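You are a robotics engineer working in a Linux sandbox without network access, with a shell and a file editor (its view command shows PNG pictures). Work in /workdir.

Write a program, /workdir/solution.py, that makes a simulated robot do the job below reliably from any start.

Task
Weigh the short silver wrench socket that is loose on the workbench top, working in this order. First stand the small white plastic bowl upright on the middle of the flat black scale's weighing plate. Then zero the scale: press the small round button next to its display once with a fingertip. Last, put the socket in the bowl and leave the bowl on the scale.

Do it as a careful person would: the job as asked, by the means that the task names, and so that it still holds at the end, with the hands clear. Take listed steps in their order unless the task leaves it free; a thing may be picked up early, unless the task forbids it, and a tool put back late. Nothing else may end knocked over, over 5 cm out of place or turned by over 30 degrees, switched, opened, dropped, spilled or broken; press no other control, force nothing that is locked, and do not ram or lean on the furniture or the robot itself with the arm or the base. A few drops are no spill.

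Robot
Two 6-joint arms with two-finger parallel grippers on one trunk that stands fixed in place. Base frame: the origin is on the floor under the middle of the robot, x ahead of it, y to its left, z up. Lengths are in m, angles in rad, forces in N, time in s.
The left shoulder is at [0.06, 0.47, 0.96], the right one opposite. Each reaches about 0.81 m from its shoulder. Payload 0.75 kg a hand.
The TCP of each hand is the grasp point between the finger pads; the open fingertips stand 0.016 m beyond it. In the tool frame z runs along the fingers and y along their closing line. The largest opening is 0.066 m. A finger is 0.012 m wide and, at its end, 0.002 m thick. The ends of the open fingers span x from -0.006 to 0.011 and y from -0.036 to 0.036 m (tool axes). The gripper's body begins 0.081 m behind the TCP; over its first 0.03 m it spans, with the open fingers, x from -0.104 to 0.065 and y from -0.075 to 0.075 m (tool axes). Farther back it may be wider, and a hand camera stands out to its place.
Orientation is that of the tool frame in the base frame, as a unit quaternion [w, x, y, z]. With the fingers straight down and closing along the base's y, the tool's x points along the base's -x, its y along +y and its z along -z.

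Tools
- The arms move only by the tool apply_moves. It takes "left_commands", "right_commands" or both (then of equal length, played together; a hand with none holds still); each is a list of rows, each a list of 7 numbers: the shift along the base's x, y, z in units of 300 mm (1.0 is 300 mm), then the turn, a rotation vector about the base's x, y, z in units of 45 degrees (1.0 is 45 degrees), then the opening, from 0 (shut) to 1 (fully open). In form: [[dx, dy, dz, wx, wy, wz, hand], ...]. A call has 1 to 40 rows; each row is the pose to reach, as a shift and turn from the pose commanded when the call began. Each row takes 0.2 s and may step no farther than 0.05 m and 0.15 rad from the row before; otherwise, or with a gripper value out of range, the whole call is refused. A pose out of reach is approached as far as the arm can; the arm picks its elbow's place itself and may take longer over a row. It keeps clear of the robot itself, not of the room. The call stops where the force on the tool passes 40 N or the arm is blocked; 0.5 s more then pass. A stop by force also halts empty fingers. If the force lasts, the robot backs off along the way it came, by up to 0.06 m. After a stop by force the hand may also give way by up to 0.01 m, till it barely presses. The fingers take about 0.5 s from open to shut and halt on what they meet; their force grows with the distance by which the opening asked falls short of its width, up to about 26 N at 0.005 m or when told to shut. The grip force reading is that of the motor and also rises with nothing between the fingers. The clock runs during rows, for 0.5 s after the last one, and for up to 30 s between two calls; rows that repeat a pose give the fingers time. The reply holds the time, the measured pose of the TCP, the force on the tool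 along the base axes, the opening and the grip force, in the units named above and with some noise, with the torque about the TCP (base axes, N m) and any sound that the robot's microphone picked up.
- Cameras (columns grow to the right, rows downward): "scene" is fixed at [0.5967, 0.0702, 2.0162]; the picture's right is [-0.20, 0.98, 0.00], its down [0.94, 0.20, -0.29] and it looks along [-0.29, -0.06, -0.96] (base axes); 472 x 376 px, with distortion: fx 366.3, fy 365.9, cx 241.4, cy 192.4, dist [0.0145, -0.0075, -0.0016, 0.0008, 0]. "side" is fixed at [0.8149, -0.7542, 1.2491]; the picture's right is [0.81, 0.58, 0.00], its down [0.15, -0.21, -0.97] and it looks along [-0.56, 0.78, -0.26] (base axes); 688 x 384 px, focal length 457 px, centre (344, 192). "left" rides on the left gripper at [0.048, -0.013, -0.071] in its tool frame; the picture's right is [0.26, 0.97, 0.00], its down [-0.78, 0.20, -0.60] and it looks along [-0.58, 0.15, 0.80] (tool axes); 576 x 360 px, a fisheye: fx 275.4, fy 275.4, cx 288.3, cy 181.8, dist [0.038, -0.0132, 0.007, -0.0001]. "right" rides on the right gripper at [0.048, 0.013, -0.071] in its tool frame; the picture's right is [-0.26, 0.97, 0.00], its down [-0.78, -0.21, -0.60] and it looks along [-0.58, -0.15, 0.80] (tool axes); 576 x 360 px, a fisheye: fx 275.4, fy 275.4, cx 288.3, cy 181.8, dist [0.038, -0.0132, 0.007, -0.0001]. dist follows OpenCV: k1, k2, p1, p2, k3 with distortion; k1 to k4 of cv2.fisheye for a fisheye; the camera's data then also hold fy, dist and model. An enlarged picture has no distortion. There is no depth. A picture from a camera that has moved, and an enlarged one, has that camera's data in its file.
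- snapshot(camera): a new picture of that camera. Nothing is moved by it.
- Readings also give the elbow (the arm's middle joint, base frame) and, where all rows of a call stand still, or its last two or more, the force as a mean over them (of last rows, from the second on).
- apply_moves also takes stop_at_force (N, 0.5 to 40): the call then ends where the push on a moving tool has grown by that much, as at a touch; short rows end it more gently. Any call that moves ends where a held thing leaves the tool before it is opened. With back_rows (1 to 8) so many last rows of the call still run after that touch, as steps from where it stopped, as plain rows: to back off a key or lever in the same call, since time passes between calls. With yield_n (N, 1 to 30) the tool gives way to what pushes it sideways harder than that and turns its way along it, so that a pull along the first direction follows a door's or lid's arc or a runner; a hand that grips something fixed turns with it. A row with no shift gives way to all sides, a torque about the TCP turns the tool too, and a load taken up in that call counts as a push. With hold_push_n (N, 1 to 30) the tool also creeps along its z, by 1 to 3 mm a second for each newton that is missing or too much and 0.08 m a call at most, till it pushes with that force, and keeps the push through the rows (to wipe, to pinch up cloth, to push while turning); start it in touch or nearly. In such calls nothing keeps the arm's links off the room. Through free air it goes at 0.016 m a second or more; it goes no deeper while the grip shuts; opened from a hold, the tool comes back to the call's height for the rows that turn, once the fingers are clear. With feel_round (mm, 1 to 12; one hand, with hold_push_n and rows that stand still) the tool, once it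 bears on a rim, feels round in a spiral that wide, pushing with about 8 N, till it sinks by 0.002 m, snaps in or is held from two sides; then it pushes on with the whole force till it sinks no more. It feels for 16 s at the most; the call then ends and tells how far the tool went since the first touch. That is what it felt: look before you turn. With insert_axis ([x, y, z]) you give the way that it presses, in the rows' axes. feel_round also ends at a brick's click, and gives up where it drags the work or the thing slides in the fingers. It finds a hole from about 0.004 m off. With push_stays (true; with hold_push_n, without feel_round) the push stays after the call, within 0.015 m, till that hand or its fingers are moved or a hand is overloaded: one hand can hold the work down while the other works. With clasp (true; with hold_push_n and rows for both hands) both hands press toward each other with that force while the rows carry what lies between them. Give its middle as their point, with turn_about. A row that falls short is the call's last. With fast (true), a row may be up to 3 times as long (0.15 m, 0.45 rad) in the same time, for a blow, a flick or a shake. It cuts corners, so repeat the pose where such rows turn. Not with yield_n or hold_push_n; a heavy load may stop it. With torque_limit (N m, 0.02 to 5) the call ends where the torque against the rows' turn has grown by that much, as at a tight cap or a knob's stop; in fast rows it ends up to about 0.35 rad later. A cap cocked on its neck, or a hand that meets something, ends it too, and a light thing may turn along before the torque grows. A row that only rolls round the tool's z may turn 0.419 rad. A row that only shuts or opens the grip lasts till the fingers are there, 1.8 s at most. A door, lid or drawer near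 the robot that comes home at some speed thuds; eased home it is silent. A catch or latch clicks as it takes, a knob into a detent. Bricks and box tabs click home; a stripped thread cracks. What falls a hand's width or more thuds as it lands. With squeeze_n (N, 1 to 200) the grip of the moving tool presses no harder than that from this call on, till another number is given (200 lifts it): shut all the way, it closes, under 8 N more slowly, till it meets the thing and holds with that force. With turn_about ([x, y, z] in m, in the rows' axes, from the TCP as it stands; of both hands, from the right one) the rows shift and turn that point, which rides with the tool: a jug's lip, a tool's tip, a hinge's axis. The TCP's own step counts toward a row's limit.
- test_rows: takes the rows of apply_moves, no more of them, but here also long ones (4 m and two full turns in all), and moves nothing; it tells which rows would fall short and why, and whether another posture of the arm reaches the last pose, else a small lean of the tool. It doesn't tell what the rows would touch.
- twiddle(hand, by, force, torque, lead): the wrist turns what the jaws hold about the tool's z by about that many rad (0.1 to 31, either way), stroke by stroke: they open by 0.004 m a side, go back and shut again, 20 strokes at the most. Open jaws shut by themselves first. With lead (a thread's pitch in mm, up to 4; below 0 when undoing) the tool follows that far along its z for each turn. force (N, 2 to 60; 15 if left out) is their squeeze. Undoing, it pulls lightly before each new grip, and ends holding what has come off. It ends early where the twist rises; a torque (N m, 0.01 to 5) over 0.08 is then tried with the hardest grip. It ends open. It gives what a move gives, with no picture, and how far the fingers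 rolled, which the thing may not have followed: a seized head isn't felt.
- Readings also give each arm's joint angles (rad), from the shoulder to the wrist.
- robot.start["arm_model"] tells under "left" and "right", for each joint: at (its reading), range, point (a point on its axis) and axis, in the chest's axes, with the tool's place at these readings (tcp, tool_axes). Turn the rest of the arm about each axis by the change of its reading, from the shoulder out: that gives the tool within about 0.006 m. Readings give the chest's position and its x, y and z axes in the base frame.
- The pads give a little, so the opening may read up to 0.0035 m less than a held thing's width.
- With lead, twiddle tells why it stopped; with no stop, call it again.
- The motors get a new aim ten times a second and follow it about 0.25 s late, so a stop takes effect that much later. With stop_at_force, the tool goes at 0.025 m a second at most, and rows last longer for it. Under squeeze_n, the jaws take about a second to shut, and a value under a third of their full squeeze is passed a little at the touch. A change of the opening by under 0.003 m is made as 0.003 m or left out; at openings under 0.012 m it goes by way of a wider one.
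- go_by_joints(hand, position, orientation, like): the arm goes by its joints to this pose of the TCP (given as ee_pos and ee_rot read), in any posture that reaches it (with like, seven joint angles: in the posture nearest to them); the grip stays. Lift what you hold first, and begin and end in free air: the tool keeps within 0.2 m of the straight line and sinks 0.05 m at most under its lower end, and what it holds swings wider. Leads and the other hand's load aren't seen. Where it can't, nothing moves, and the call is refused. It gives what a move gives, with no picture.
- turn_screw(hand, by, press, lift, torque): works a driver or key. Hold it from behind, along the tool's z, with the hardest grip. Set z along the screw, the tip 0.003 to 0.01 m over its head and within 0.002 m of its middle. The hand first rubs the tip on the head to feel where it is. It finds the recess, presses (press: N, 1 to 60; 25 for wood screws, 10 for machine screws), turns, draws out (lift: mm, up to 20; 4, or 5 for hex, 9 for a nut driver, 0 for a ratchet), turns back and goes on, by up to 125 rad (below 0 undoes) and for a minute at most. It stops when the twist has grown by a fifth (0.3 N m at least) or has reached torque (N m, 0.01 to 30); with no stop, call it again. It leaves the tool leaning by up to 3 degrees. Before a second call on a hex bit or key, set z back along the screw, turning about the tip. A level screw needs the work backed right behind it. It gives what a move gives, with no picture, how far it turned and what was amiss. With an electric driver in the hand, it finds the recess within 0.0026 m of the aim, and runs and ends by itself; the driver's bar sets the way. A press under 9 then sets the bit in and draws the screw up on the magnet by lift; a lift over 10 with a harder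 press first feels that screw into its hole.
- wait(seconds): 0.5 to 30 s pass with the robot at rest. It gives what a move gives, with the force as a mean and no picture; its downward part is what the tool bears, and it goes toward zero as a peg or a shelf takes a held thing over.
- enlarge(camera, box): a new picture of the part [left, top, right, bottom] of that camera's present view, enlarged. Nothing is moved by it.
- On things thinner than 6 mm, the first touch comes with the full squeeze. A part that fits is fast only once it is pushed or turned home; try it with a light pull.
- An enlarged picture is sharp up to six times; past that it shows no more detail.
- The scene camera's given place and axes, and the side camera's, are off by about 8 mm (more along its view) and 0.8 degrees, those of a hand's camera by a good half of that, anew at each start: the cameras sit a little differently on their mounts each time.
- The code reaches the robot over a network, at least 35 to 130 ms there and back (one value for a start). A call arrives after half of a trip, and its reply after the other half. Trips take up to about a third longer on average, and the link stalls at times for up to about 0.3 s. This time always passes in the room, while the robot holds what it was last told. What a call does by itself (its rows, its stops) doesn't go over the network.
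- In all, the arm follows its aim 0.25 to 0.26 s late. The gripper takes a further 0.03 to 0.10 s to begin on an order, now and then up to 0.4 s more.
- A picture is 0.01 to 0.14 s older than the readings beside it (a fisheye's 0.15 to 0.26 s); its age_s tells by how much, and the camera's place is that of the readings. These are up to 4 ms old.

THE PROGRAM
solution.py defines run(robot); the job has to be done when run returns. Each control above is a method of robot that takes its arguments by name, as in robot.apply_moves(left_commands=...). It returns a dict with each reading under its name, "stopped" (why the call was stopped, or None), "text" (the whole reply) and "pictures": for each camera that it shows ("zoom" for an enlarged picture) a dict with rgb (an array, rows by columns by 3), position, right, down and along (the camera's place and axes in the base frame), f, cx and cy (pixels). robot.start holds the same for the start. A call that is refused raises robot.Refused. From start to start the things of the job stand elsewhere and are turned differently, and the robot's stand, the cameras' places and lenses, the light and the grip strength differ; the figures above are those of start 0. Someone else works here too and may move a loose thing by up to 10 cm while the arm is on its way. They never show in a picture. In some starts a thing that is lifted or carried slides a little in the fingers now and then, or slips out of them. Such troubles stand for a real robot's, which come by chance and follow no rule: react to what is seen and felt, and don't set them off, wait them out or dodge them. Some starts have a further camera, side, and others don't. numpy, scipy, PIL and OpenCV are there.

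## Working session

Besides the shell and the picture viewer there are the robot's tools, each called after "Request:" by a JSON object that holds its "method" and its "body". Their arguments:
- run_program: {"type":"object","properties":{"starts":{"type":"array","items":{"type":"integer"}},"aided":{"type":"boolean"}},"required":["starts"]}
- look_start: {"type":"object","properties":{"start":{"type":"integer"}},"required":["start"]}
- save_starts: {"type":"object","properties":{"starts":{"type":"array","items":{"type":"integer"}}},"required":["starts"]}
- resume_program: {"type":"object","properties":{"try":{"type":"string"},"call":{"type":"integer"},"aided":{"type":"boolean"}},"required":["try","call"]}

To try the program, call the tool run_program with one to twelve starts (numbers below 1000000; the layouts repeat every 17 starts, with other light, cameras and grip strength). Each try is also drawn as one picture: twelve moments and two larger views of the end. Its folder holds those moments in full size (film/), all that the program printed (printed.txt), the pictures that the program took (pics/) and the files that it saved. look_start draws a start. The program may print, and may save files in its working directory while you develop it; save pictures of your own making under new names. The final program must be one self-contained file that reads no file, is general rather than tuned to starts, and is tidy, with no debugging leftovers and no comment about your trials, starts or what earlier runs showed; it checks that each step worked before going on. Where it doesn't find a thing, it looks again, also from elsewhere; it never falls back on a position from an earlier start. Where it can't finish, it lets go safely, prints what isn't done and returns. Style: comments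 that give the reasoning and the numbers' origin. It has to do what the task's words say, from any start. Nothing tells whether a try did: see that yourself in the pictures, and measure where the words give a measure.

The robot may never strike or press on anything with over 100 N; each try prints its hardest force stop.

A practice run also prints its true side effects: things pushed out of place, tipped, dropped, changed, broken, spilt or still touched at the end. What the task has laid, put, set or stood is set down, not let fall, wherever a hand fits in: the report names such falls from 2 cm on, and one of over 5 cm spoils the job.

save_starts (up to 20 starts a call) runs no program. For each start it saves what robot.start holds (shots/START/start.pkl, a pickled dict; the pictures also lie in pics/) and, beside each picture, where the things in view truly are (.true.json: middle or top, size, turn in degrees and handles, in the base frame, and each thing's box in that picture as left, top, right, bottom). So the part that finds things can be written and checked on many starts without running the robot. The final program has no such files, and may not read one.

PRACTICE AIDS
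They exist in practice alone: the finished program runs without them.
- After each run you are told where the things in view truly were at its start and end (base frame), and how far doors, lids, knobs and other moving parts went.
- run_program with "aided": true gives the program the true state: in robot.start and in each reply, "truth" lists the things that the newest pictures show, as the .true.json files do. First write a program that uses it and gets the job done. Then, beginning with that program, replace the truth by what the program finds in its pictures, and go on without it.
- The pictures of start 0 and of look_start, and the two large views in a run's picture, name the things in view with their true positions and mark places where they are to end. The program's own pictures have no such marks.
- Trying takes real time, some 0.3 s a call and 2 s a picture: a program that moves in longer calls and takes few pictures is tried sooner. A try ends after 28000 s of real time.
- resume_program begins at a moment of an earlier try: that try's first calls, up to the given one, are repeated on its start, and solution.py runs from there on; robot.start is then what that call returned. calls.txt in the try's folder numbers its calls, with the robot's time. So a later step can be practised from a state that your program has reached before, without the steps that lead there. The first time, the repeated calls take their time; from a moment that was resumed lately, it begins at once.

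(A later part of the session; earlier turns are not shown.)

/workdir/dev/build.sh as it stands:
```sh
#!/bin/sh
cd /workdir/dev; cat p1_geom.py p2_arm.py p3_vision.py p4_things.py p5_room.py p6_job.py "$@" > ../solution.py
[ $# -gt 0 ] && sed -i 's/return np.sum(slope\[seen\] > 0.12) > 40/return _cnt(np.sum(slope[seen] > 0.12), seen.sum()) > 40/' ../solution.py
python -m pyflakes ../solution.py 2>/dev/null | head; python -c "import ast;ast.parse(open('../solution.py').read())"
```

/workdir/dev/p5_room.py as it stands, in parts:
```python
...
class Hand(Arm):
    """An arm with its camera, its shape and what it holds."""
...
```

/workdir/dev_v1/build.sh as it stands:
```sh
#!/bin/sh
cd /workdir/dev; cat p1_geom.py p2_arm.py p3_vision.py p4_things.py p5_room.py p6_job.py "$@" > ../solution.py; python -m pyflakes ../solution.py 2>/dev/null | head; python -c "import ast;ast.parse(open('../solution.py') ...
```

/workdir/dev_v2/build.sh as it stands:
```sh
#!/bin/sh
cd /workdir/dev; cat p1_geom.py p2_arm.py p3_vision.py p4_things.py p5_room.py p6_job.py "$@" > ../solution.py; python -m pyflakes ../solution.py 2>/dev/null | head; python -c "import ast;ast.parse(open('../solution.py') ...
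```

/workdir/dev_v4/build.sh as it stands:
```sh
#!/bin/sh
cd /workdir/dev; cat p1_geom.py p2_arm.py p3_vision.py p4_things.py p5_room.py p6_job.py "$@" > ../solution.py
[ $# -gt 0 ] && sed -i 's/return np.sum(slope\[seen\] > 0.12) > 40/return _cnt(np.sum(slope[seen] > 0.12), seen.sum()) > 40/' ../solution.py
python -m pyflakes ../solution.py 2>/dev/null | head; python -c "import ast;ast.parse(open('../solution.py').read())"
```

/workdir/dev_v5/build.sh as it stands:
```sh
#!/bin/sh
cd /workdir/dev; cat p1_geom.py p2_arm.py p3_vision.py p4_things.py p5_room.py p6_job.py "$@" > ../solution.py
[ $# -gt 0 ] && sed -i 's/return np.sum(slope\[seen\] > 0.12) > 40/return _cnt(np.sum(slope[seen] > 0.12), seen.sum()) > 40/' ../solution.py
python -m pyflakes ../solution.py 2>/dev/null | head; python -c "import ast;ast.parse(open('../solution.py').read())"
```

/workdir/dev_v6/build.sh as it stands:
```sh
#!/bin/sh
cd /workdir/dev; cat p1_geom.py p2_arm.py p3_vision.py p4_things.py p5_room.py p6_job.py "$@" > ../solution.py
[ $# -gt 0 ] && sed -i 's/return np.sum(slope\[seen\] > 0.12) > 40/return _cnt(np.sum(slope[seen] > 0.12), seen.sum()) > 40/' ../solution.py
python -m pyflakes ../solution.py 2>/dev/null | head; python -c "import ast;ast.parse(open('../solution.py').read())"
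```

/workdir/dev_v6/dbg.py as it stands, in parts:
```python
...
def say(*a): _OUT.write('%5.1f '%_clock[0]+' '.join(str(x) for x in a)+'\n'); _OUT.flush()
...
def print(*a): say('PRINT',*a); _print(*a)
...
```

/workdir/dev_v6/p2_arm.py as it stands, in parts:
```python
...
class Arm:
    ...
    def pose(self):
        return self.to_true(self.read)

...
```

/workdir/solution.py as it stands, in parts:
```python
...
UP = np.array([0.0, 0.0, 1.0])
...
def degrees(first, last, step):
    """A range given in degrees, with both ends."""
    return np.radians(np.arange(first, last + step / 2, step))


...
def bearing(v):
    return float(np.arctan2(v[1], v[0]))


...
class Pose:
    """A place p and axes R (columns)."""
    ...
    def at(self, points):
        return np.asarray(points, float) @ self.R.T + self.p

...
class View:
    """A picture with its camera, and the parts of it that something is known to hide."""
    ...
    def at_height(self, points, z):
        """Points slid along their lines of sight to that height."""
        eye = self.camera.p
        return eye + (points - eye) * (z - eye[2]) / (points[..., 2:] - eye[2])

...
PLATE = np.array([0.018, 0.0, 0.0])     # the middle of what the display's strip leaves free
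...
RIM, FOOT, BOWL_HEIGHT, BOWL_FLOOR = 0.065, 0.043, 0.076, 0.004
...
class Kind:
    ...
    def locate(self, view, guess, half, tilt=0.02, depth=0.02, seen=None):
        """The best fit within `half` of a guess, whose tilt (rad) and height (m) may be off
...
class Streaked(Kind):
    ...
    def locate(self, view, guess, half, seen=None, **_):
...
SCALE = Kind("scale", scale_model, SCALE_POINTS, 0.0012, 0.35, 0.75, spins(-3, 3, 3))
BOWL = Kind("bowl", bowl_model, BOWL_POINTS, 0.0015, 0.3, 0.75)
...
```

Request:
{"method": "run_program", "body": {"starts": [1003,1004,1005,1006,1007,1008,1009,1010,1011,1012,1013,1014]}}

```text
start 1003: the program ran to its end; ended at 112 s after 83 calls; force stops 0; side effects: none; picture: runs/030_start1003/film.png
truly, at the start (base frame, m): plastic bowl middle [0.417, 0.069, 0.938], turned -72.0 degrees; parts scale pan top [0.488, -0.11, 0.918], turned -90.0 degrees; parts scale tare button middle [0.384, -0.165, 0.919], slid to -0.0 (shut 0.0, open 0.002); socket middle [0.533, -0.36, 0.92], turned 91.0 degrees; parts scale middle [0.47, -0.11, 0.909], turned -90.0 degrees; woodworking vise jaw middle [0.275, -0.37, 0.835], slid to 0.0 (shut -0.12, open 0.044); green mat middle [0.515, -0.41, 0.904], turned -90.0 degrees; ball-peen hammer middle [0.567, 0.425, 0.913], turned -6.0 degrees
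truly, at the end (base frame, m): plastic bowl middle [0.492, -0.108, 0.956], turned -83.0 degrees; parts scale pan top [0.488, -0.11, 0.918], turned -90.0 degrees; parts scale tare button middle [0.384, -0.165, 0.919], slid to -0.0 (shut 0.0, open 0.002); socket middle [0.504, -0.099, 0.936], turned 117.0 degrees; woodworking vise jaw middle [0.275, -0.37, 0.835], slid to 0.0 (shut -0.12, open 0.044); pliers jaw middle [0.473, -0.623, 0.908], turned to 0.0 degrees (shut 0.0, open 28.0); green mat middle [0.515, -0.41, 0.904], turned -90.0 degrees; combination pliers middle [0.475, -0.643, 0.908], turned -8.0 degrees; woodworking vise handle middle [0.222, -0.374, 0.741], turned to 0.0 degrees (shut 0.0, open 360.0)
truly, parts that move: parts scale tare button slides from 0 (shut) to 2 (open) mm: -0 at the start, -0 to 2 on the way, -0 at the end; woodworking vise jaw slides from -120 (shut) to 44 (open) mm: 0 at the start, 0 to 0 on the way, 0 at the end; pliers jaw turns from 0 (shut) to 28 (open) degrees: 0 at the start, 0 to 0 on the way, 0 at the end; woodworking vise handle turns from 0 (shut) to 360 (open) degrees: 0 at the start, 0 to 0 on the way, 0 at the end
Done: the socket is in the bowl, on the scale that was zeroed with that bowl.

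start 1004: the program ran to its end; ended at 183 s after 136 calls; force stops 0; side effects: none; picture: runs/030_start1004/film.png
truly, at the start (base frame, m): plastic bowl middle [0.431, 0.132, 0.938], turned 100.0 degrees; parts scale pan top [0.488, -0.06, 0.918], turned -90.0 degrees; parts scale tare button middle [0.384, -0.115, 0.919], slid to -0.0 (shut 0.0, open 0.002); socket middle [0.532, -0.309, 0.92], turned 131.0 degrees; parts scale middle [0.47, -0.06, 0.909], turned -90.0 degrees; woodworking vise jaw middle [0.275, -0.32, 0.835], slid to 0.0 (shut -0.12, open 0.044); green mat middle [0.515, -0.36, 0.904], turned -90.0 degrees; ball-peen hammer middle [0.568, 0.475, 0.913], turned -6.0 degrees
truly, at the end (base frame, m): plastic bowl middle [0.49, -0.059, 0.956], turned 96.0 degrees; parts scale pan top [0.488, -0.06, 0.918], turned -90.0 degrees; parts scale tare button middle [0.384, -0.115, 0.919], slid to -0.0 (shut 0.0, open 0.002); socket middle [0.5, -0.049, 0.936], turned 160.0 degrees; pliers jaw middle [0.473, -0.573, 0.908], turned to 0.0 degrees (shut 0.0, open 28.0); combination pliers middle [0.475, -0.593, 0.908], turned -8.0 degrees; woodworking vise jaw middle [0.275, -0.32, 0.835], slid to 0.0 (shut -0.12, open 0.044); green mat middle [0.515, -0.36, 0.904], turned -90.0 degrees; woodworking vise handle middle [0.222, -0.324, 0.741], turned to 0.0 degrees (shut 0.0, open 360.0)
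truly, parts that move: parts scale tare button slides from 0 (shut) to 2 (open) mm: -0 at the start, -0 to 2 on the way, -0 at the end; woodworking vise jaw slides from -120 (shut) to 44 (open) mm: 0 at the start, 0 to 0 on the way, 0 at the end; pliers jaw turns from 0 (shut) to 28 (open) degrees: 0 at the start, 0 to 0 on the way, 0 at the end; woodworking vise handle turns from 0 (shut) to 360 (open) degrees: 0 at the start, 0 to 0 on the way, 0 at the end; right top bench drawer slides from 0 (shut) to 451 (open) mm: 0 at the start, 0 to 0 on the way, 0 at the end
Trouble: the bowl has been moved.
Trouble: the right hand has lost what it held.
Done: the socket is in the bowl, on the scale that was zeroed with that bowl.

start 1005: the program ran to its end; ended at 110 s after 82 calls; force stops 0; side effects: none; picture: runs/030_start1005/film.png
truly, at the start (base frame, m): plastic bowl middle [0.464, 0.12, 0.938], turned -99.0 degrees; parts scale pan top [0.488, -0.06, 0.918], turned -90.0 degrees; parts scale tare button middle [0.384, -0.115, 0.919], slid to -0.0 (shut 0.0, open 0.002); socket middle [0.551, -0.286, 0.92], turned 62.0 degrees; parts scale middle [0.47, -0.06, 0.909], turned -90.0 degrees; woodworking vise jaw middle [0.275, -0.32, 0.835], slid to 0.0 (shut -0.12, open 0.044); green mat middle [0.515, -0.36, 0.904], turned -90.0 degrees; ball-peen hammer middle [0.568, 0.475, 0.913], turned -6.0 degrees; woodworking vise handle middle [0.222, -0.324, 0.741], turned to 0.0 degrees (shut 0.0, open 360.0)
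truly, at the end (base frame, m): plastic bowl middle [0.489, -0.061, 0.956], turned -105.0 degrees; parts scale pan top [0.488, -0.06, 0.918], turned -90.0 degrees; parts scale tare button middle [0.384, -0.115, 0.919], slid to -0.0 (shut 0.0, open 0.002); socket middle [0.5, -0.051, 0.936], turned 85.0 degrees; pliers jaw middle [0.473, -0.573, 0.908], turned to 0.0 degrees (shut 0.0, open 28.0); combination pliers middle [0.475, -0.593, 0.908], turned -8.0 degrees; woodworking vise jaw middle [0.275, -0.32, 0.835], slid to 0.0 (shut -0.12, open 0.044); green mat middle [0.515, -0.36, 0.904], turned -90.0 degrees; woodworking vise handle middle [0.222, -0.324, 0.741], turned to 0.0 degrees (shut 0.0, open 360.0)
truly, parts that move: parts scale tare button slides from 0 (shut) to 2 (open) mm: -0 at the start, -0 to 2 on the way, -0 at the end; woodworking vise jaw slides from -120 (shut) to 44 (open) mm: 0 at the start, 0 to 0 on the way, 0 at the end; woodworking vise handle turns from 0 (shut) to 360 (open) degrees: 0 at the start, 0 to 0 on the way, 0 at the end; pliers jaw turns from 0 (shut) to 28 (open) degrees: 0 at the start, 0 to 0 on the way, 0 at the end; right top bench drawer slides from 0 (shut) to 451 (open) mm: 0 at the start, 0 to 0 on the way, 0 at the end
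Done: the socket is in the bowl, on the scale that was zeroed with that bowl.

start 1006: the program ran to its end; ended at 136 s after 94 calls; force stops 0; side effects: none; picture: runs/030_start1006/film.png
truly, at the start (base frame, m): plastic bowl middle [0.512, 0.129, 0.938], turned -105.0 degrees; parts scale pan top [0.588, -0.06, 0.918], turned -90.0 degrees; parts scale tare button middle [0.484, -0.115, 0.919], slid to -0.0 (shut 0.0, open 0.002); socket middle [0.661, -0.343, 0.92], turned -164.0 degrees; woodworking vise jaw middle [0.375, -0.32, 0.835], slid to 0.0 (shut -0.12, open 0.044); parts scale middle [0.57, -0.06, 0.909], turned -90.0 degrees
truly, at the end (base frame, m): plastic bowl middle [0.586, -0.059, 0.956], turned -115.0 degrees; parts scale pan top [0.588, -0.06, 0.918], turned -90.0 degrees; parts scale tare button middle [0.484, -0.115, 0.919], slid to -0.0 (shut 0.0, open 0.002); socket middle [0.587, -0.059, 0.936], turned -142.0 degrees; woodworking vise jaw middle [0.375, -0.32, 0.835], slid to 0.0 (shut -0.12, open 0.044); pliers jaw middle [0.573, -0.573, 0.908], turned to 0.0 degrees (shut 0.0, open 28.0); combination pliers middle [0.575, -0.593, 0.908], turned -8.0 degrees; woodworking vise handle middle [0.322, -0.324, 0.741], turned to 0.0 degrees (shut 0.0, open 360.0); green mat middle [0.615, -0.36, 0.904], turned -90.0 degrees
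truly, parts that move: parts scale tare button slides from 0 (shut) to 2 (open) mm: -0 at the start, -0 to 2 on the way, -0 at the end; woodworking vise jaw slides from -120 (shut) to 44 (open) mm: 0 at the start, 0 to 0 on the way, 0 at the end; pliers jaw turns from 0 (shut) to 28 (open) degrees: 0 at the start, 0 to 0 on the way, 0 at the end; woodworking vise handle turns from 0 (shut) to 360 (open) degrees: 0 at the start, 0 to 0 on the way, 0 at the end; right top bench drawer slides from 0 (shut) to 451 (open) mm: 0 at the start, 0 to 0 on the way, 0 at the end
Trouble: no hand can carry the bowl to the plate.
Done: the socket is in the bowl, on the scale that was zeroed with that bowl.

start 1007: the program ran to its end; ended at 176 s after 136 calls; force stops 0; side effects: none; picture: runs/030_start1007/film.png
truly, at the start (base frame, m): plastic bowl middle [0.461, 0.274, 0.938], turned -172.0 degrees; parts scale pan top [0.488, 0.09, 0.918], turned -90.0 degrees; parts scale tare button middle [0.384, 0.035, 0.919], slid to -0.0 (shut 0.0, open 0.002); socket middle [0.568, -0.161, 0.92], turned 19.0 degrees; combination pliers middle [0.475, -0.443, 0.908], turned -8.0 degrees; pliers jaw middle [0.473, -0.423, 0.908], turned to 0.0 degrees (shut 0.0, open 28.0); parts scale middle [0.47, 0.09, 0.909], turned -90.0 degrees; green mat middle [0.515, -0.21, 0.904], turned -90.0 degrees; sandpaper sheet middle [0.612, -0.627, 0.903], its own corners [[0.482, -0.541, 0.903], [0.622, -0.783, 0.903], [0.743, -0.713, 0.903], [0.603, -0.471, 0.903]], 100% lying open; wooden lath middle [0.63, -0.61, 0.913], turned -78.0 degrees; woodworking vise jaw middle [0.275, -0.17, 0.835], slid to 0.0 (shut -0.12, open 0.044)
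truly, at the end (base frame, m): plastic bowl middle [0.489, 0.089, 0.956], turned 166.0 degrees; parts scale pan top [0.488, 0.09, 0.918], turned -90.0 degrees; parts scale tare button middle [0.384, 0.035, 0.919], slid to -0.0 (shut 0.0, open 0.002); socket middle [0.492, 0.084, 0.936], turned -17.0 degrees; pliers jaw middle [0.473, -0.423, 0.908], turned to 0.0 degrees (shut 0.0, open 28.0); combination pliers middle [0.475, -0.443, 0.908], turned -8.0 degrees; woodworking vise jaw middle [0.275, -0.17, 0.835], slid to 0.0 (shut -0.12, open 0.044); green mat middle [0.515, -0.21, 0.904], turned -90.0 degrees
truly, parts that move: parts scale tare button slides from 0 (shut) to 2 (open) mm: -0 at the start, -0 to 2 on the way, -0 at the end; pliers jaw turns from 0 (shut) to 28 (open) degrees: 0 at the start, 0 to 0 on the way, 0 at the end; woodworking vise jaw slides from -120 (shut) to 44 (open) mm: 0 at the start, 0 to 0 on the way, 0 at the end; right top bench drawer slides from 0 (shut) to 451 (open) mm: 0 at the start, 0 to 0 on the way, 0 at the end; woodworking vise handle turns from 0 (shut) to 360 (open) degrees: 0 at the start, 0 to 0 on the way, 0 at the end
Trouble: the right arm was stopped in row 8 (right hand): the held thing left the tool.
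Done: the socket is in the bowl, on the scale that was zeroed with that bowl.

start 1008: the program ran to its end; ended at 153 s after 108 calls; force stops 0; side effects: none; picture: runs/030_start1008/film.png
truly, at the start (base frame, m): plastic bowl middle [0.477, 0.134, 0.938], turned 84.0 degrees; parts scale pan top [0.538, -0.06, 0.918], turned -90.0 degrees; parts scale tare button middle [0.434, -0.115, 0.919], slid to -0.0 (shut 0.0, open 0.002); socket middle [0.613, -0.349, 0.92], turned -170.0 degrees; woodworking vise jaw middle [0.325, -0.32, 0.835], slid to 0.0 (shut -0.12, open 0.044); parts scale middle [0.52, -0.06, 0.909], turned -90.0 degrees; green mat middle [0.565, -0.36, 0.904], turned -90.0 degrees; woodworking vise handle middle [0.272, -0.324, 0.741], turned to 0.0 degrees (shut 0.0, open 360.0)
truly, at the end (base frame, m): plastic bowl middle [0.539, -0.059, 0.956], turned 59.0 degrees; parts scale pan top [0.538, -0.06, 0.918], turned -90.0 degrees; parts scale tare button middle [0.434, -0.115, 0.919], slid to -0.0 (shut 0.0, open 0.002); socket middle [0.559, -0.044, 0.936], turned -141.0 degrees; woodworking vise jaw middle [0.325, -0.32, 0.835], slid to 0.0 (shut -0.12, open 0.044); pliers jaw middle [0.523, -0.573, 0.908], turned to 0.0 degrees (shut 0.0, open 28.0); combination pliers middle [0.525, -0.593, 0.908], turned -8.0 degrees; green mat middle [0.565, -0.36, 0.904], turned -90.0 degrees; woodworking vise handle middle [0.272, -0.324, 0.741], turned to 0.0 degrees (shut 0.0, open 360.0)
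truly, parts that move: parts scale tare button slides from 0 (shut) to 2 (open) mm: -0 at the start, -0 to 2 on the way, -0 at the end; woodworking vise jaw slides from -120 (shut) to 44 (open) mm: 0 at the start, 0 to 0 on the way, 0 at the end; woodworking vise handle turns from 0 (shut) to 360 (open) degrees: 0 at the start, 0 to 0 on the way, 0 at the end; pliers jaw turns from 0 (shut) to 28 (open) degrees: 0 at the start, 0 to 0 on the way, 0 at the end; right top bench drawer slides from 0 (shut) to 451 (open) mm: 0 at the start, 0 to 0 on the way, 0 at the end
Done: the socket is in the bowl, on the scale that was zeroed with that bowl.

start 1009: the program ran to its end; ended at 120 s after 98 calls; force stops 0; side effects: none; picture: runs/030_start1009/film.png
truly, at the start (base frame, m): plastic bowl middle [0.434, 0.258, 0.938], turned 94.0 degrees; parts scale pan top [0.488, 0.09, 0.918], turned -90.0 degrees; parts scale tare button middle [0.384, 0.035, 0.919], slid to -0.0 (shut 0.0, open 0.002); socket middle [0.474, -0.132, 0.92], turned 71.0 degrees; combination pliers middle [0.475, -0.443, 0.908], turned -8.0 degrees; pliers jaw middle [0.473, -0.423, 0.908], turned to 0.0 degrees (shut 0.0, open 28.0); parts scale middle [0.47, 0.09, 0.909], turned -90.0 degrees; green mat middle [0.515, -0.21, 0.904], turned -90.0 degrees; sandpaper sheet middle [0.612, -0.627, 0.903], its own corners [[0.482, -0.541, 0.903], [0.622, -0.783, 0.903], [0.743, -0.713, 0.903], [0.603, -0.471, 0.903]], 100% lying open; wooden lath middle [0.63, -0.61, 0.913], turned -78.0 degrees; woodworking vise jaw middle [0.275, -0.17, 0.835], slid to 0.0 (shut -0.12, open 0.044)
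truly, at the end (base frame, m): plastic bowl middle [0.487, 0.09, 0.956], turned 71.0 degrees; parts scale pan top [0.488, 0.09, 0.918], turned -90.0 degrees; parts scale tare button middle [0.384, 0.035, 0.919], slid to -0.0 (shut 0.0, open 0.002); socket middle [0.49, 0.088, 0.936], turned 83.0 degrees; pliers jaw middle [0.473, -0.423, 0.908], turned to 0.0 degrees (shut 0.0, open 28.0); combination pliers middle [0.475, -0.443, 0.908], turned -8.0 degrees; woodworking vise jaw middle [0.275, -0.17, 0.835], slid to 0.0 (shut -0.12, open 0.044); green mat middle [0.515, -0.21, 0.904], turned -90.0 degrees
truly, parts that move: parts scale tare button slides from 0 (shut) to 2 (open) mm: -0 at the start, -0 to 2 on the way, -0 at the end; pliers jaw turns from 0 (shut) to 28 (open) degrees: 0 at the start, 0 to 0 on the way, 0 at the end; woodworking vise jaw slides from -120 (shut) to 44 (open) mm: 0 at the start, 0 to 0 on the way, 0 at the end; right top bench drawer slides from 0 (shut) to 451 (open) mm: 0 at the start, 0 to 0 on the way, 0 at the end; woodworking vise handle turns from 0 (shut) to 360 (open) degrees: 0 at the start, 0 to 0 on the way, 0 at the end
Trouble: the bowl is not where it was.
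Done: the socket is in the bowl, on the scale that was zeroed with that bowl.

start 1010: the program ran to its end; ended at 117 s after 87 calls; force stops 0; side effects: none; picture: runs/030_start1010/film.png
truly, at the start (base frame, m): plastic bowl middle [0.54, 0.066, 0.938], turned 167.0 degrees; parts scale pan top [0.538, -0.11, 0.918], turned -90.0 degrees; parts scale tare button middle [0.434, -0.165, 0.919], slid to -0.0 (shut 0.0, open 0.002); socket middle [0.602, -0.416, 0.92], turned -126.0 degrees; parts scale middle [0.52, -0.11, 0.909], turned -90.0 degrees; woodworking vise jaw middle [0.325, -0.37, 0.835], slid to 0.0 (shut -0.12, open 0.044); green mat middle [0.565, -0.41, 0.904], turned -90.0 degrees
truly, at the end (base frame, m): plastic bowl middle [0.541, -0.115, 0.956], turned 160.0 degrees; parts scale pan top [0.538, -0.11, 0.918], turned -90.0 degrees; parts scale tare button middle [0.434, -0.165, 0.919], slid to -0.0 (shut 0.0, open 0.002); socket middle [0.556, -0.103, 0.936], turned -96.0 degrees; woodworking vise jaw middle [0.325, -0.37, 0.835], slid to 0.0 (shut -0.12, open 0.044); pliers jaw middle [0.523, -0.623, 0.908], turned to 0.0 degrees (shut 0.0, open 28.0); green mat middle [0.565, -0.41, 0.904], turned -90.0 degrees; combination pliers middle [0.525, -0.643, 0.908], turned -8.0 degrees; woodworking vise handle middle [0.272, -0.374, 0.741], turned to 0.0 degrees (shut 0.0, open 360.0)
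truly, parts that move: parts scale tare button slides from 0 (shut) to 2 (open) mm: -0 at the start, -0 to 2 on the way, -0 at the end; woodworking vise jaw slides from -120 (shut) to 44 (open) mm: 0 at the start, 0 to 0 on the way, 0 at the end; pliers jaw turns from 0 (shut) to 28 (open) degrees: 0 at the start, 0 to 0 on the way, 0 at the end; woodworking vise handle turns from 0 (shut) to 360 (open) degrees: 0 at the start, 0 to 0 on the way, 0 at the end; right top bench drawer slides from 0 (shut) to 451 (open) mm: 0 at the start, 0 to 0 on the way, 0 at the end
Done: the socket is in the bowl, on the scale that was zeroed with that bowl.

start 1011: the program ran to its end; ended at 123 s after 84 calls; force stops 0; side effects: none; picture: runs/030_start1011/film.png
truly, at the start (base frame, m): plastic bowl middle [0.453, 0.124, 0.938], turned 26.0 degrees; parts scale pan top [0.538, -0.06, 0.918], turned -90.0 degrees; parts scale tare button middle [0.434, -0.115, 0.919], slid to -0.0 (shut 0.0, open 0.002); socket middle [0.588, -0.306, 0.92], turned 120.0 degrees; parts scale middle [0.52, -0.06, 0.909], turned -90.0 degrees; woodworking vise jaw middle [0.325, -0.32, 0.835], slid to 0.0 (shut -0.12, open 0.044)
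truly, at the end (base frame, m): plastic bowl middle [0.538, -0.059, 0.956], turned 13.0 degrees; parts scale pan top [0.538, -0.064, 0.918], turned -90.0 degrees; parts scale tare button middle [0.434, -0.119, 0.919], slid to -0.0 (shut 0.0, open 0.002); socket middle [0.554, -0.046, 0.936], turned 139.0 degrees; woodworking vise jaw middle [0.325, -0.32, 0.835], slid to 0.0 (shut -0.12, open 0.044); pliers jaw middle [0.523, -0.573, 0.908], turned to 0.0 degrees (shut 0.0, open 28.0); combination pliers middle [0.525, -0.593, 0.908], turned -8.0 degrees; green mat middle [0.565, -0.36, 0.904], turned -90.0 degrees; woodworking vise handle middle [0.272, -0.324, 0.741], turned to 0.0 degrees (shut 0.0, open 360.0)
truly, parts that move: parts scale tare button slides from 0 (shut) to 2 (open) mm: -0 at the start, -0 to 2 on the way, -0 at the end; woodworking vise jaw slides from -120 (shut) to 44 (open) mm: 0 at the start, 0 to 0 on the way, 0 at the end; pliers jaw turns from 0 (shut) to 28 (open) degrees: 0 at the start, 0 to 0 on the way, 0 at the end; woodworking vise handle turns from 0 (shut) to 360 (open) degrees: 0 at the start, 0 to 0 on the way, 0 at the end; right top bench drawer slides from 0 (shut) to 451 (open) mm: 0 at the start, 0 to 0 on the way, 0 at the end
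Done: the socket is in the bowl, on the scale that was zeroed with that bowl.

start 1012: the program ran to its end; ended at 218 s after 168 calls; force stops 0; side effects: none; picture: runs/030_start1012/film.png
truly, at the start (base frame, m): plastic bowl middle [0.442, 0.288, 0.938], turned 174.0 degrees; parts scale pan top [0.488, 0.09, 0.918], turned -90.0 degrees; parts scale tare button middle [0.384, 0.035, 0.919], slid to -0.0 (shut 0.0, open 0.002); socket middle [0.552, -0.254, 0.92], turned -53.0 degrees; combination pliers middle [0.475, -0.443, 0.908], turned -8.0 degrees; pliers jaw middle [0.473, -0.423, 0.908], turned to 0.0 degrees (shut 0.0, open 28.0); parts scale middle [0.47, 0.09, 0.909], turned -90.0 degrees; green mat middle [0.515, -0.21, 0.904], turned -90.0 degrees; sandpaper sheet middle [0.612, -0.627, 0.903], its own corners [[0.482, -0.541, 0.903], [0.622, -0.783, 0.903], [0.743, -0.713, 0.903], [0.603, -0.471, 0.903]], 100% lying open; wooden lath middle [0.63, -0.61, 0.913], turned -78.0 degrees; woodworking vise jaw middle [0.275, -0.17, 0.835], slid to 0.0 (shut -0.12, open 0.044)
truly, at the end (base frame, m): plastic bowl middle [0.487, 0.089, 0.956], turned 164.0 degrees; parts scale pan top [0.488, 0.09, 0.918], turned -90.0 degrees; parts scale tare button middle [0.384, 0.035, 0.919], slid to -0.0 (shut 0.0, open 0.002); socket middle [0.485, 0.087, 0.935], turned -129.0 degrees; combination pliers middle [0.475, -0.443, 0.908], turned -8.0 degrees; pliers jaw middle [0.473, -0.423, 0.908], turned to 0.0 degrees (shut 0.0, open 28.0); woodworking vise jaw middle [0.275, -0.17, 0.835], slid to 0.0 (shut -0.12, open 0.044); green mat middle [0.515, -0.211, 0.904], turned -90.0 degrees
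truly, parts that move: parts scale tare button slides from 0 (shut) to 2 (open) mm: -0 at the start, -0 to 2 on the way, -0 at the end; pliers jaw turns from 0 (shut) to 28 (open) degrees: 0 at the start, 0 to 0 on the way, 0 at the end; woodworking vise jaw slides from -120 (shut) to 44 (open) mm: 0 at the start, 0 to 0 on the way, 0 at the end; right top bench drawer slides from 0 (shut) to 451 (open) mm: 0 at the start, 0 to 0 on the way, 0 at the end; woodworking vise handle turns from 0 (shut) to 360 (open) degrees: 0 at the start, 0 to 0 on the way, 0 at the end
Trouble: the bowl is not where it was.
Trouble: the right arm was stopped in row 7 (right hand): the held thing left the tool.
Trouble: the right arm was stopped in row 6 (right hand): the held thing left the tool.
Done: the socket is in the bowl, on the scale that was zeroed with that bowl.

start 1013: the program ran to its end; ended at 151 s after 107 calls; force stops 0; side effects: none; picture: runs/030_start1013/film.png
truly, at the start (base frame, m): plastic bowl middle [0.427, 0.261, 0.938], turned -90.0 degrees; parts scale pan top [0.488, 0.09, 0.918], turned -90.0 degrees; parts scale tare button middle [0.384, 0.035, 0.919], slid to -0.0 (shut 0.0, open 0.002); socket middle [0.558, -0.171, 0.92], turned -149.0 degrees; combination pliers middle [0.475, -0.443, 0.908], turned -8.0 degrees; pliers jaw middle [0.473, -0.423, 0.908], turned to 0.0 degrees (shut 0.0, open 28.0); parts scale middle [0.47, 0.09, 0.909], turned -90.0 degrees; green mat middle [0.515, -0.21, 0.904], turned -90.0 degrees; sandpaper sheet middle [0.612, -0.627, 0.903], its own corners [[0.482, -0.541, 0.903], [0.622, -0.783, 0.903], [0.743, -0.713, 0.903], [0.603, -0.471, 0.903]], 100% lying open; wooden lath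 middle [0.63, -0.61, 0.913], turned -78.0 degrees; woodworking vise jaw middle [0.275, -0.17, 0.835], slid to 0.0 (shut -0.12, open 0.044)
truly, at the end (base frame, m): plastic bowl middle [0.487, 0.09, 0.956], turned -106.0 degrees; parts scale pan top [0.488, 0.09, 0.918], turned -90.0 degrees; parts scale tare button middle [0.384, 0.035, 0.919], slid to -0.0 (shut 0.0, open 0.002); socket middle [0.493, 0.084, 0.936], turned 176.0 degrees; pliers jaw middle [0.473, -0.423, 0.908], turned to 0.0 degrees (shut 0.0, open 28.0); combination pliers middle [0.475, -0.443, 0.908], turned -8.0 degrees; woodworking vise jaw middle [0.275, -0.17, 0.835], slid to 0.0 (shut -0.12, open 0.044); green mat middle [0.515, -0.21, 0.904], turned -90.0 degrees
truly, parts that move: parts scale tare button slides from 0 (shut) to 2 (open) mm: -0 at the start, -0 to 2 on the way, -0 at the end; pliers jaw turns from 0 (shut) to 28 (open) degrees: 0 at the start, 0 to 0 on the way, 0 at the end; woodworking vise jaw slides from -120 (shut) to 44 (open) mm: 0 at the start, 0 to 0 on the way, 0 at the end; right top bench drawer slides from 0 (shut) to 451 (open) mm: 0 at the start, 0 to 0 on the way, 0 at the end; woodworking vise handle turns from 0 (shut) to 360 (open) degrees: 0 at the start, 0 to 0 on the way, 0 at the end
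Done: the socket is in the bowl, on the scale that was zeroed with that bowl.

start 1014: the program ran to its end; ended at 111 s after 82 calls; force stops 0; side effects: none; picture: runs/030_start1014/film.png
truly, at the start (base frame, m): plastic bowl middle [0.558, 0.128, 0.938], turned -112.0 degrees; parts scale pan top [0.538, -0.06, 0.918], turned -90.0 degrees; parts scale tare button middle [0.434, -0.115, 0.919], slid to -0.0 (shut 0.0, open 0.002); socket middle [0.505, -0.253, 0.92], turned -63.0 degrees; parts scale middle [0.52, -0.06, 0.909], turned -90.0 degrees; woodworking vise jaw middle [0.325, -0.32, 0.835], slid to 0.0 (shut -0.12, open 0.044)
truly, at the end (base frame, m): plastic bowl middle [0.536, -0.062, 0.956], turned -116.0 degrees; parts scale pan top [0.538, -0.06, 0.918], turned -90.0 degrees; parts scale tare button middle [0.434, -0.115, 0.919], slid to -0.0 (shut 0.0, open 0.002); socket middle [0.553, -0.049, 0.936], turned -46.0 degrees; woodworking vise jaw middle [0.325, -0.32, 0.835], slid to 0.0 (shut -0.12, open 0.044); pliers jaw middle [0.523, -0.573, 0.908], turned to 0.0 degrees (shut 0.0, open 28.0); combination pliers middle [0.525, -0.593, 0.908], turned -8.0 degrees; green mat middle [0.565, -0.36, 0.904], turned -90.0 degrees; woodworking vise handle middle [0.272, -0.324, 0.741], turned to 0.0 degrees (shut 0.0, open 360.0)
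truly, parts that move: parts scale tare button slides from 0 (shut) to 2 (open) mm: -0 at the start, -0 to 2 on the way, -0 at the end; woodworking vise jaw slides from -120 (shut) to 44 (open) mm: 0 at the start, 0 to 0 on the way, 0 at the end; pliers jaw turns from 0 (shut) to 28 (open) degrees: 0 at the start, 0 to 0 on the way, 0 at the end; woodworking vise handle turns from 0 (shut) to 360 (open) degrees: 0 at the start, 0 to 0 on the way, 0 at the end; right top bench drawer slides from 0 (shut) to 451 (open) mm: 0 at the start, 0 to 0 on the way, 0 at the end
Done: the socket is in the bowl, on the scale that was zeroed with that bowl.
```

```bash
cd /workdir/runs; ls 030_start1011 030_start1011/pics | head -100 | tr '\n' ' '; echo; sed -n 1,200p 030_start1011/calls.txt | cut -c1-110 | sed -n '18,52p'; cat /workdir/mont.py
```

```text
030_start1011: calls.txt film film.png pics printed.txt solution.py  030_start1011/pics: 000_left.json 000_left.png 000_right.json 000_right.png 000_scene.json 000_scene.png 000_side.json 000_side.png 006_scene.json 006_scene.png 007_zoom.json 007_zoom.png 008_scene.json 008_scene.png 009_scene.json 009_scene.png 010_zoom.json 010_zoom.png 011_zoom.json 011_zoom.png 016_left.json 016_left.png 017_zoom.json 017_zoom.png 021_left.json 021_left.png 027_left.json 027_left.png 031_left.json 031_left.png 032_zoom.json 032_zoom.png 033_zoom.json 033_zoom.png 042_zoom.json 042_zoom.png 043_zoom.json 043_zoom.png 046_zoom.json 046_zoom.png 048_right.json 048_right.png 049_zoom.json 049_zoom.png 052_right.json 052_right.png 053_zoom.json 053_zoom.png 059_right.json 059_right.png 063_zoom.json 063_zoom.png 064_zoom.json 064_zoom.png 065_zoom.json 065_zoom.png 066_scene.json 066_scene.png 067_zoom.json 067_zoom.png 068_scene.json 068_scene.png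 072_right.json 072_right.png 073_zoom.json 073_zoom.png 076_right.json 076_right.png 082_right.json 082_right.png 086_right.json 086_right.png 087_zoom.json 087_zoom.png 089_right.json 089_right.png 097_zoom.json 097_zoom.png 098_zoom.json 098_zoom.png 099_zoom.json 099_zoom.png 100_zoom.json 100_zoom.png 
18 25.8 s snapshot
19 28.3 s apply_moves
20 29.7 s apply_moves
21 31.7 s apply_moves
22 32.8 s wait
23 32.9 s snapshot
24 37.4 s apply_moves
25 38.5 s wait
26 38.6 s snapshot
27 38.8 s enlarge
28 38.9 s enlarge
29 40.4 s apply_moves
30 42.6 s apply_moves
31 43.8 s apply_moves
32 46.2 s apply_moves
33 52.4 s apply_moves
34 55.8 s apply_moves
35 55.9 s enlarge
36 56.1 s enlarge
37 60.8 s apply_moves
38 60.9 s enlarge
39 62.1 s wait
40 62.2 s snapshot
41 62.4 s enlarge
42 64.5 s apply_moves
43 65.6 s wait
44 65.7 s snapshot
45 65.9 s enlarge
46 69.5 s apply_moves
47 71.8 s apply_moves
48 73.0 s wait
49 73.0 s snapshot
50 75.2 s apply_moves
51 79.7 s apply_moves
52 79.8 s enlarge
import cv2, numpy as np, sys
def mont(ims, cols, out=None, labels=None, scale=1):
    ims=[cv2.imread(i) if isinstance(i,str) else i for i in ims]
    ims=[cv2.cvtColor(i,cv2.COLOR_GRAY2BGR) if i.ndim==2 else i for i in ims]
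    if scale!=1: ims=[cv2.resize(i,None,fx=scale,fy=scale,interpolation=cv2.INTER_AREA if scale<1 else cv2.INTER_CUBIC) for i in ims]
    h=max(i.shape[0] for i in ims); w=max(i.shape[1] for i in ims)
    rows=(len(ims)+cols-1)//cols
    M=np.zeros((rows*h,cols*w,3),np.uint8)
    for k,i in enumerate(ims):
        r,c=divmod(k,cols); M[r*h:r*h+i.shape[0],c*w:c*w+i.shape[1]]=i
        if labels: cv2.putText(M,str(labels[k]),(c*w+3,r*h+14),0,0.45,(0,255,255),1)
    if out: cv2.imwrite(out,M)
    return M
if __name__=='__main__':
    cols=int(sys.argv[2]); sc=float(sys.argv[3]); f=sys.argv[4:]
    mont(f,cols,sys.argv[1],[x.split('/')[-3][-9:]+' '+x.split('/')[-1] if x.count('/')>=2 else x for x in f],sc)
```

```bash
cd /workdir/dev; cat > t_seq.py <<'E'
# replays the program's own scale / bowl fits on the enlarged pictures of a try
import sys,json,glob,os,numpy as np,cv2
exec(open('/workdir/solution.py').read())
def load(p):
    d=json.load(open(p[:-4]+'.json')); d['rgb']=cv2.imread(p)[:,:,::-1].copy(); return d
run=sys.argv[1]; sc=Pose([float(sys.argv[2]),float(sys.argv[3]),0.918]); np.set_printoptions(precision=1,suppress=True)
for p in sorted(glob.glob('/workdir/runs/%s/pics/*zoom.png'%run)):
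    v=View(load(p)); s=SCALE.locate(v,sc,0.04,seen=0.3); b=BOWL.locate(v,Pose(sc.at(PLATE)+BOWL_HEIGHT*UP),0.04,depth=0.04)
    print(os.path.basename(p),'scale',s and v.at_height(s.p,0.918)[:2]*1e3,s and round(np.degrees(bearing(s.R[:,0])),1),'bowl',b and v.at_height(b.p,0.994)[:2]*1e3)
E
python t_seq.py 030_start1011 .52 -.06
```

```text
007_zoom.png scale [530.8 -47.9] 0.7 bowl None
010_zoom.png scale None None bowl None
011_zoom.png scale [530.9 -48. ] 0.6 bowl None
017_zoom.png scale None None bowl None
032_zoom.png scale [530.8 -52.2] 0.8 bowl [541.7 -43.2]
033_zoom.png scale [530.8 -52.1] 0.9 bowl [541.8 -43.3]
042_zoom.png scale [530.9 -51.7] 1.0 bowl [548.6 -47.6]
043_zoom.png scale [531.  -51.6] 1.1 bowl [548.5 -47.6]
046_zoom.png scale [530.8 -51.6] 1.0 bowl [548.5 -47.6]
049_zoom.png scale None None bowl [548.5 -47.6]
053_zoom.png scale None None bowl [548.5 -47.6]
063_zoom.png scale [530.9 -51.7] 1.0 bowl [548.6 -47.6]
064_zoom.png scale [531.  -51.6] 1.1 bowl [548.6 -47.6]
065_zoom.png scale [531.9 -52.1] 0.9 bowl None
067_zoom.png scale None None bowl None
073_zoom.png scale None None bowl None
087_zoom.png scale None None bowl [548.5 -47.7]
097_zoom.png scale [530.9 -51.7] 1.0 bowl [548.8 -47.4]
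098_zoom.png scale [531.  -51.6] 1.1 bowl [548.8 -47.4]
099_zoom.png scale [531.  -51.8] 0.9 bowl [548.8 -47.4]
100_zoom.png scale [531.5 -52. ] 0.9 bowl None
```

```bash
cd /workdir/runs/030_start1011; ls film; python /workdir/mont.py /tmp/m.png 3 0.7 pics/021_left.png pics/027_left.png pics/031_left.png pics/017_zoom.png pics/032_zoom.png pics/033_zoom.png; python - <<'E'
import json
for n in ('021','027','031'):
    d=json.load(open('pics/%s_left.json'%n)); print(n,d['position'],d['along'])
E
```

```text
00_0s.png
01_10s.png
02_11s.png
03_25s.png
04_37s.png
05_52s.png
06_66s.png
07_80s.png
08_82s.png
09_94s.png
10_110s.png
11_123s.png
021 [0.4337, 0.238, 1.0809] [-0.0343, -0.426, -0.904]
027 [0.4568, 0.2231, 1.0808] [-0.0401, -0.4293, -0.9023]
031 [0.5541, 0.0382, 1.0985] [-0.113, -0.3949, -0.9118]
```

View /tmp/m.png

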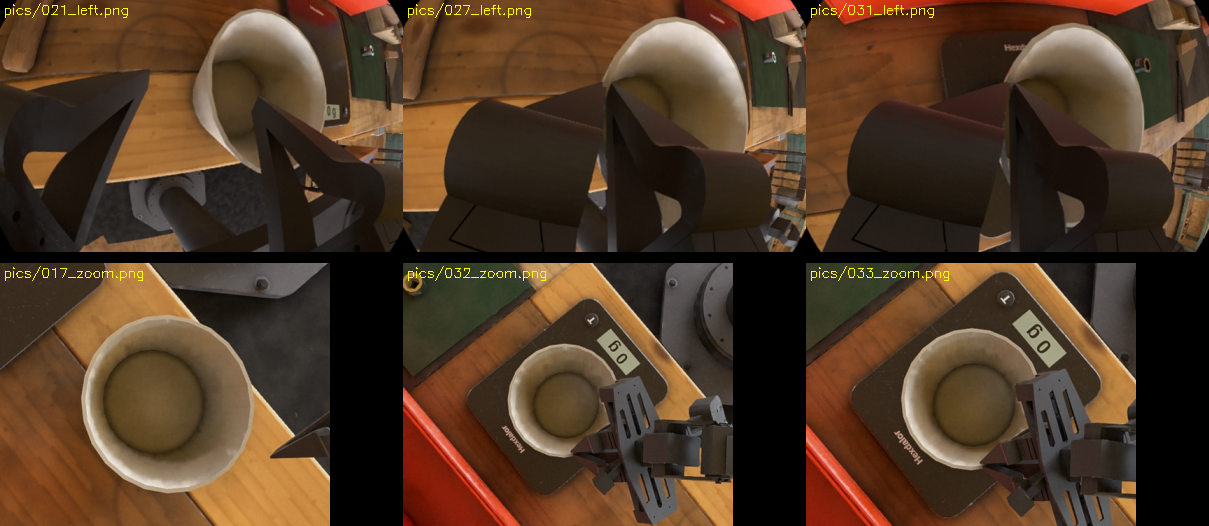

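```bash
cd /workdir/runs; grep -l "TRUE parts scale" 0{15,16,17,18,19,25,26,27,28,29}_*/log.txt 2>/dev/null; grep -h "TRUE parts scale " 0{15,16,17,18,19,25,26,27,28,29}_*/log.txt 2>/dev/null | head; python /workdir/mont.py /tmp/m.png 3 0.9 030_start1011/film/03_25s.png 030_start1011/film/04_37s.png 030_start1011/film/05_52s.png; cat 030_start1011/printed.txt; cat > /tmp/lagchk.py <<'E'
import pickle,glob,numpy as np
E
```

```text
Done: the socket is in the bowl, on the scale that was zeroed with that bowl.
```

```bash
cd /workdir/dev; ./build.sh dbg.py
```

```text
(no output)
```

Request:
{"method": "run_program", "body": {"starts": [1011], "aided": true}}

```text
start 1011: the program ran to its end; ended at 123 s after 84 calls; force stops 0; side effects: none; picture: runs/031_start1011/film.png
truly, at the start (base frame, m): plastic bowl middle [0.453, 0.124, 0.938], turned 26.0 degrees; parts scale pan top [0.538, -0.06, 0.918], turned -90.0 degrees; parts scale tare button middle [0.434, -0.115, 0.919], slid to -0.0 (shut 0.0, open 0.002); socket middle [0.588, -0.306, 0.92], turned 120.0 degrees; parts scale middle [0.52, -0.06, 0.909], turned -90.0 degrees; woodworking vise jaw middle [0.325, -0.32, 0.835], slid to 0.0 (shut -0.12, open 0.044)
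truly, at the end (base frame, m): plastic bowl middle [0.535, -0.06, 0.956], turned 13.0 degrees; parts scale pan top [0.538, -0.06, 0.918], turned -90.0 degrees; parts scale tare button middle [0.434, -0.115, 0.919], slid to -0.0 (shut 0.0, open 0.002); socket middle [0.548, -0.05, 0.936], turned 138.0 degrees; woodworking vise jaw middle [0.325, -0.32, 0.835], slid to 0.0 (shut -0.12, open 0.044); pliers jaw middle [0.523, -0.573, 0.908], turned to 0.0 degrees (shut 0.0, open 28.0); combination pliers middle [0.525, -0.593, 0.908], turned -8.0 degrees; green mat middle [0.565, -0.36, 0.904], turned -90.0 degrees; woodworking vise handle middle [0.272, -0.324, 0.741], turned to 0.0 degrees (shut 0.0, open 360.0)
truly, parts that move: parts scale tare button slides from 0 (shut) to 2 (open) mm: -0 at the start, -0 to 2 on the way, -0 at the end; woodworking vise jaw slides from -120 (shut) to 44 (open) mm: 0 at the start, 0 to 0 on the way, 0 at the end; pliers jaw turns from 0 (shut) to 28 (open) degrees: 0 at the start, 0 to 0 on the way, 0 at the end; woodworking vise handle turns from 0 (shut) to 360 (open) degrees: 0 at the start, 0 to 0 on the way, 0 at the end; right top bench drawer slides from 0 (shut) to 451 (open) mm: 0 at the start, 0 to 0 on the way, 0 at the end
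Done: the socket is in the bowl, on the scale that was zeroed with that bowl.
```

```bash
cd /workdir/dev; ./build.sh; sed 's/  */ /g; s/\[ /[/g' /workdir/runs/031_start1011/log.txt | cut -c1-150 | sed -n '12,40p'
```

```text
 10.1 off centre False [-87.1 182.8]
 10.1 plan carry the bowl to the plate [2.0322, 'left'] 0.2s
 21.2 move#12 l to [419.9 227.4 1027.8] lean 43 bend 1.84 err [-0.4 0.7 -0.2] F [1.4 -0.6 7.1] w 0.0660
 22.3 locate#14 bowl hand OK seen 0.83 match 0.95 -guess [-9. -12.1 5.3] tilt 0.5 -true [-0.2 -1. 5.9] 0
 22.3 locate#15 bowl scene OK seen 1.00 match 0.99 -guess [1.6 -1.6 13.6] tilt 0.1 -true [10.4 9.5 14.2] 0
 22.3 moved? bowl False
 22.3 adjust l [9.2 11.8 -4.4] [0.4 0.2 0. ]
 22.3 plan carry the bowl to the plate [2.0475, 'left'] 0.2s
 24.9 move#16 l to [442.5 212.5 998.4] lean 43 bend 1.81 err [-0.2 0.9 -0.7] F [-10.7 7.7 -2.6] w 0.0550
 25.9 locate#18 bowl hand OK seen 0.81 match 0.96 -guess [-0.6 -1.1 -0.3] tilt 0.2 -true [8.3 10. 0.4] 0
 25.9 adjust l [9.7 12.8 -4.1] [0.5 0. 0. ]
 28.6 move#19 l to [465.2 197.7 969. ] lean 43 bend 1.76 err [-0. 1.3 0.2] F [-12. 7.6 -0.4] w 0.0550
 28.6 settle [-0. 1.3 0.2]
 29.9 TRUE plastic bowl [450. 127. 940.] by [-3. 3. 2.] tilt 2 yaw 21.0
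 29.9 grip 0.0 0.0018
 32.0 TRUE plastic bowl [449. 129. 966.] by [-1. 2. 26.] tilt 1 yaw 21.0
 32.0 move#21 l to [465.2 197.7 999. ] lean 43 bend 1.70 err [-0. 1.4 -0.7] F [-1.2 -0.7 -10.1] w 0.0018
 33.1 locate#23 bowl hand OK seen 0.41 match 1.00 -guess [-4.9 4.5 1.8] tilt 0.5 -true [6.7 12.2 0.9] 1
 37.5 TRUE plastic bowl [532. -54. 978.] by [83. -183. 11.] tilt 1 yaw 14.0
 37.5 move#24 l to [558.4 15.3 1017.9] lean 42 bend 0.59 err [-2. -0.3 -4. ] F [-19.9 18.4 -6.7] w 0.0018
 38.6 locate#26 bowl hand OK seen 0.38 match 1.00 -guess [0.6 -2.6 -5.9] tilt 1.4 -true [8. 10.6 -1.7] 1
 38.6 locate#27 scale scene OK seen 0.74 match 0.92 -guess [-0.5 -0.9 -2.3] tilt 0.2 -true [10.5 11.2 -1.7] 0
 38.6 moved? scale False
 38.6 locate#28 bowl scene OK seen 0.67 match 1.00 -guess [2.6 2. 13.4] tilt 1.4 -true [10.5 12.6 11.8] 1
 40.8 TRUE plastic bowl [531. -55. 967.] by [-1. 0. -11.] tilt 1 yaw 13.0
 40.8 move#29 l to [561.2 14.8 1007.8] lean 40 bend 0.53 err [-2.2 -0.7 -3.8] F [-22.5 22.8 -9. ] w 0.0018
 43.0 TRUE plastic bowl [535. -61. 956.] by [4. -6. -11.] tilt 0 yaw 13.0
 43.0 move#30 l to [565. 11. 992.8] lean 40 bend 0.53 err [-1.7 -1.3 2.1] F [-20.1 20.2 -3.1] w 0.0018
 44.2 grip 0.045 0.0449
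```

```bash
cd /workdir/dev; cat > split.py <<'E'

# ---- DEV: the bowl's carry row by row, then stop
_travel=Hand.travel
def _stravel(s,goal,step=0.035):
    if len(s.load)==48:
        send=s.send
        def cut(goals):
            del s.send
            for g in goals:
                s.send([g]); b=_T['plastic bowl']; say('ROW',np.array(b['centre'])*1e3,b.get('tilt'),'read foot',(s.pose.at(s.load)[:,2].min()-s.room.bench)*1e3)
            raise SystemError('done')
        s.send=cut
    return _travel(s,goal,step)
Hand.travel=_stravel
E
./build.sh dbg.py split.py
```

```text
(no output)
```

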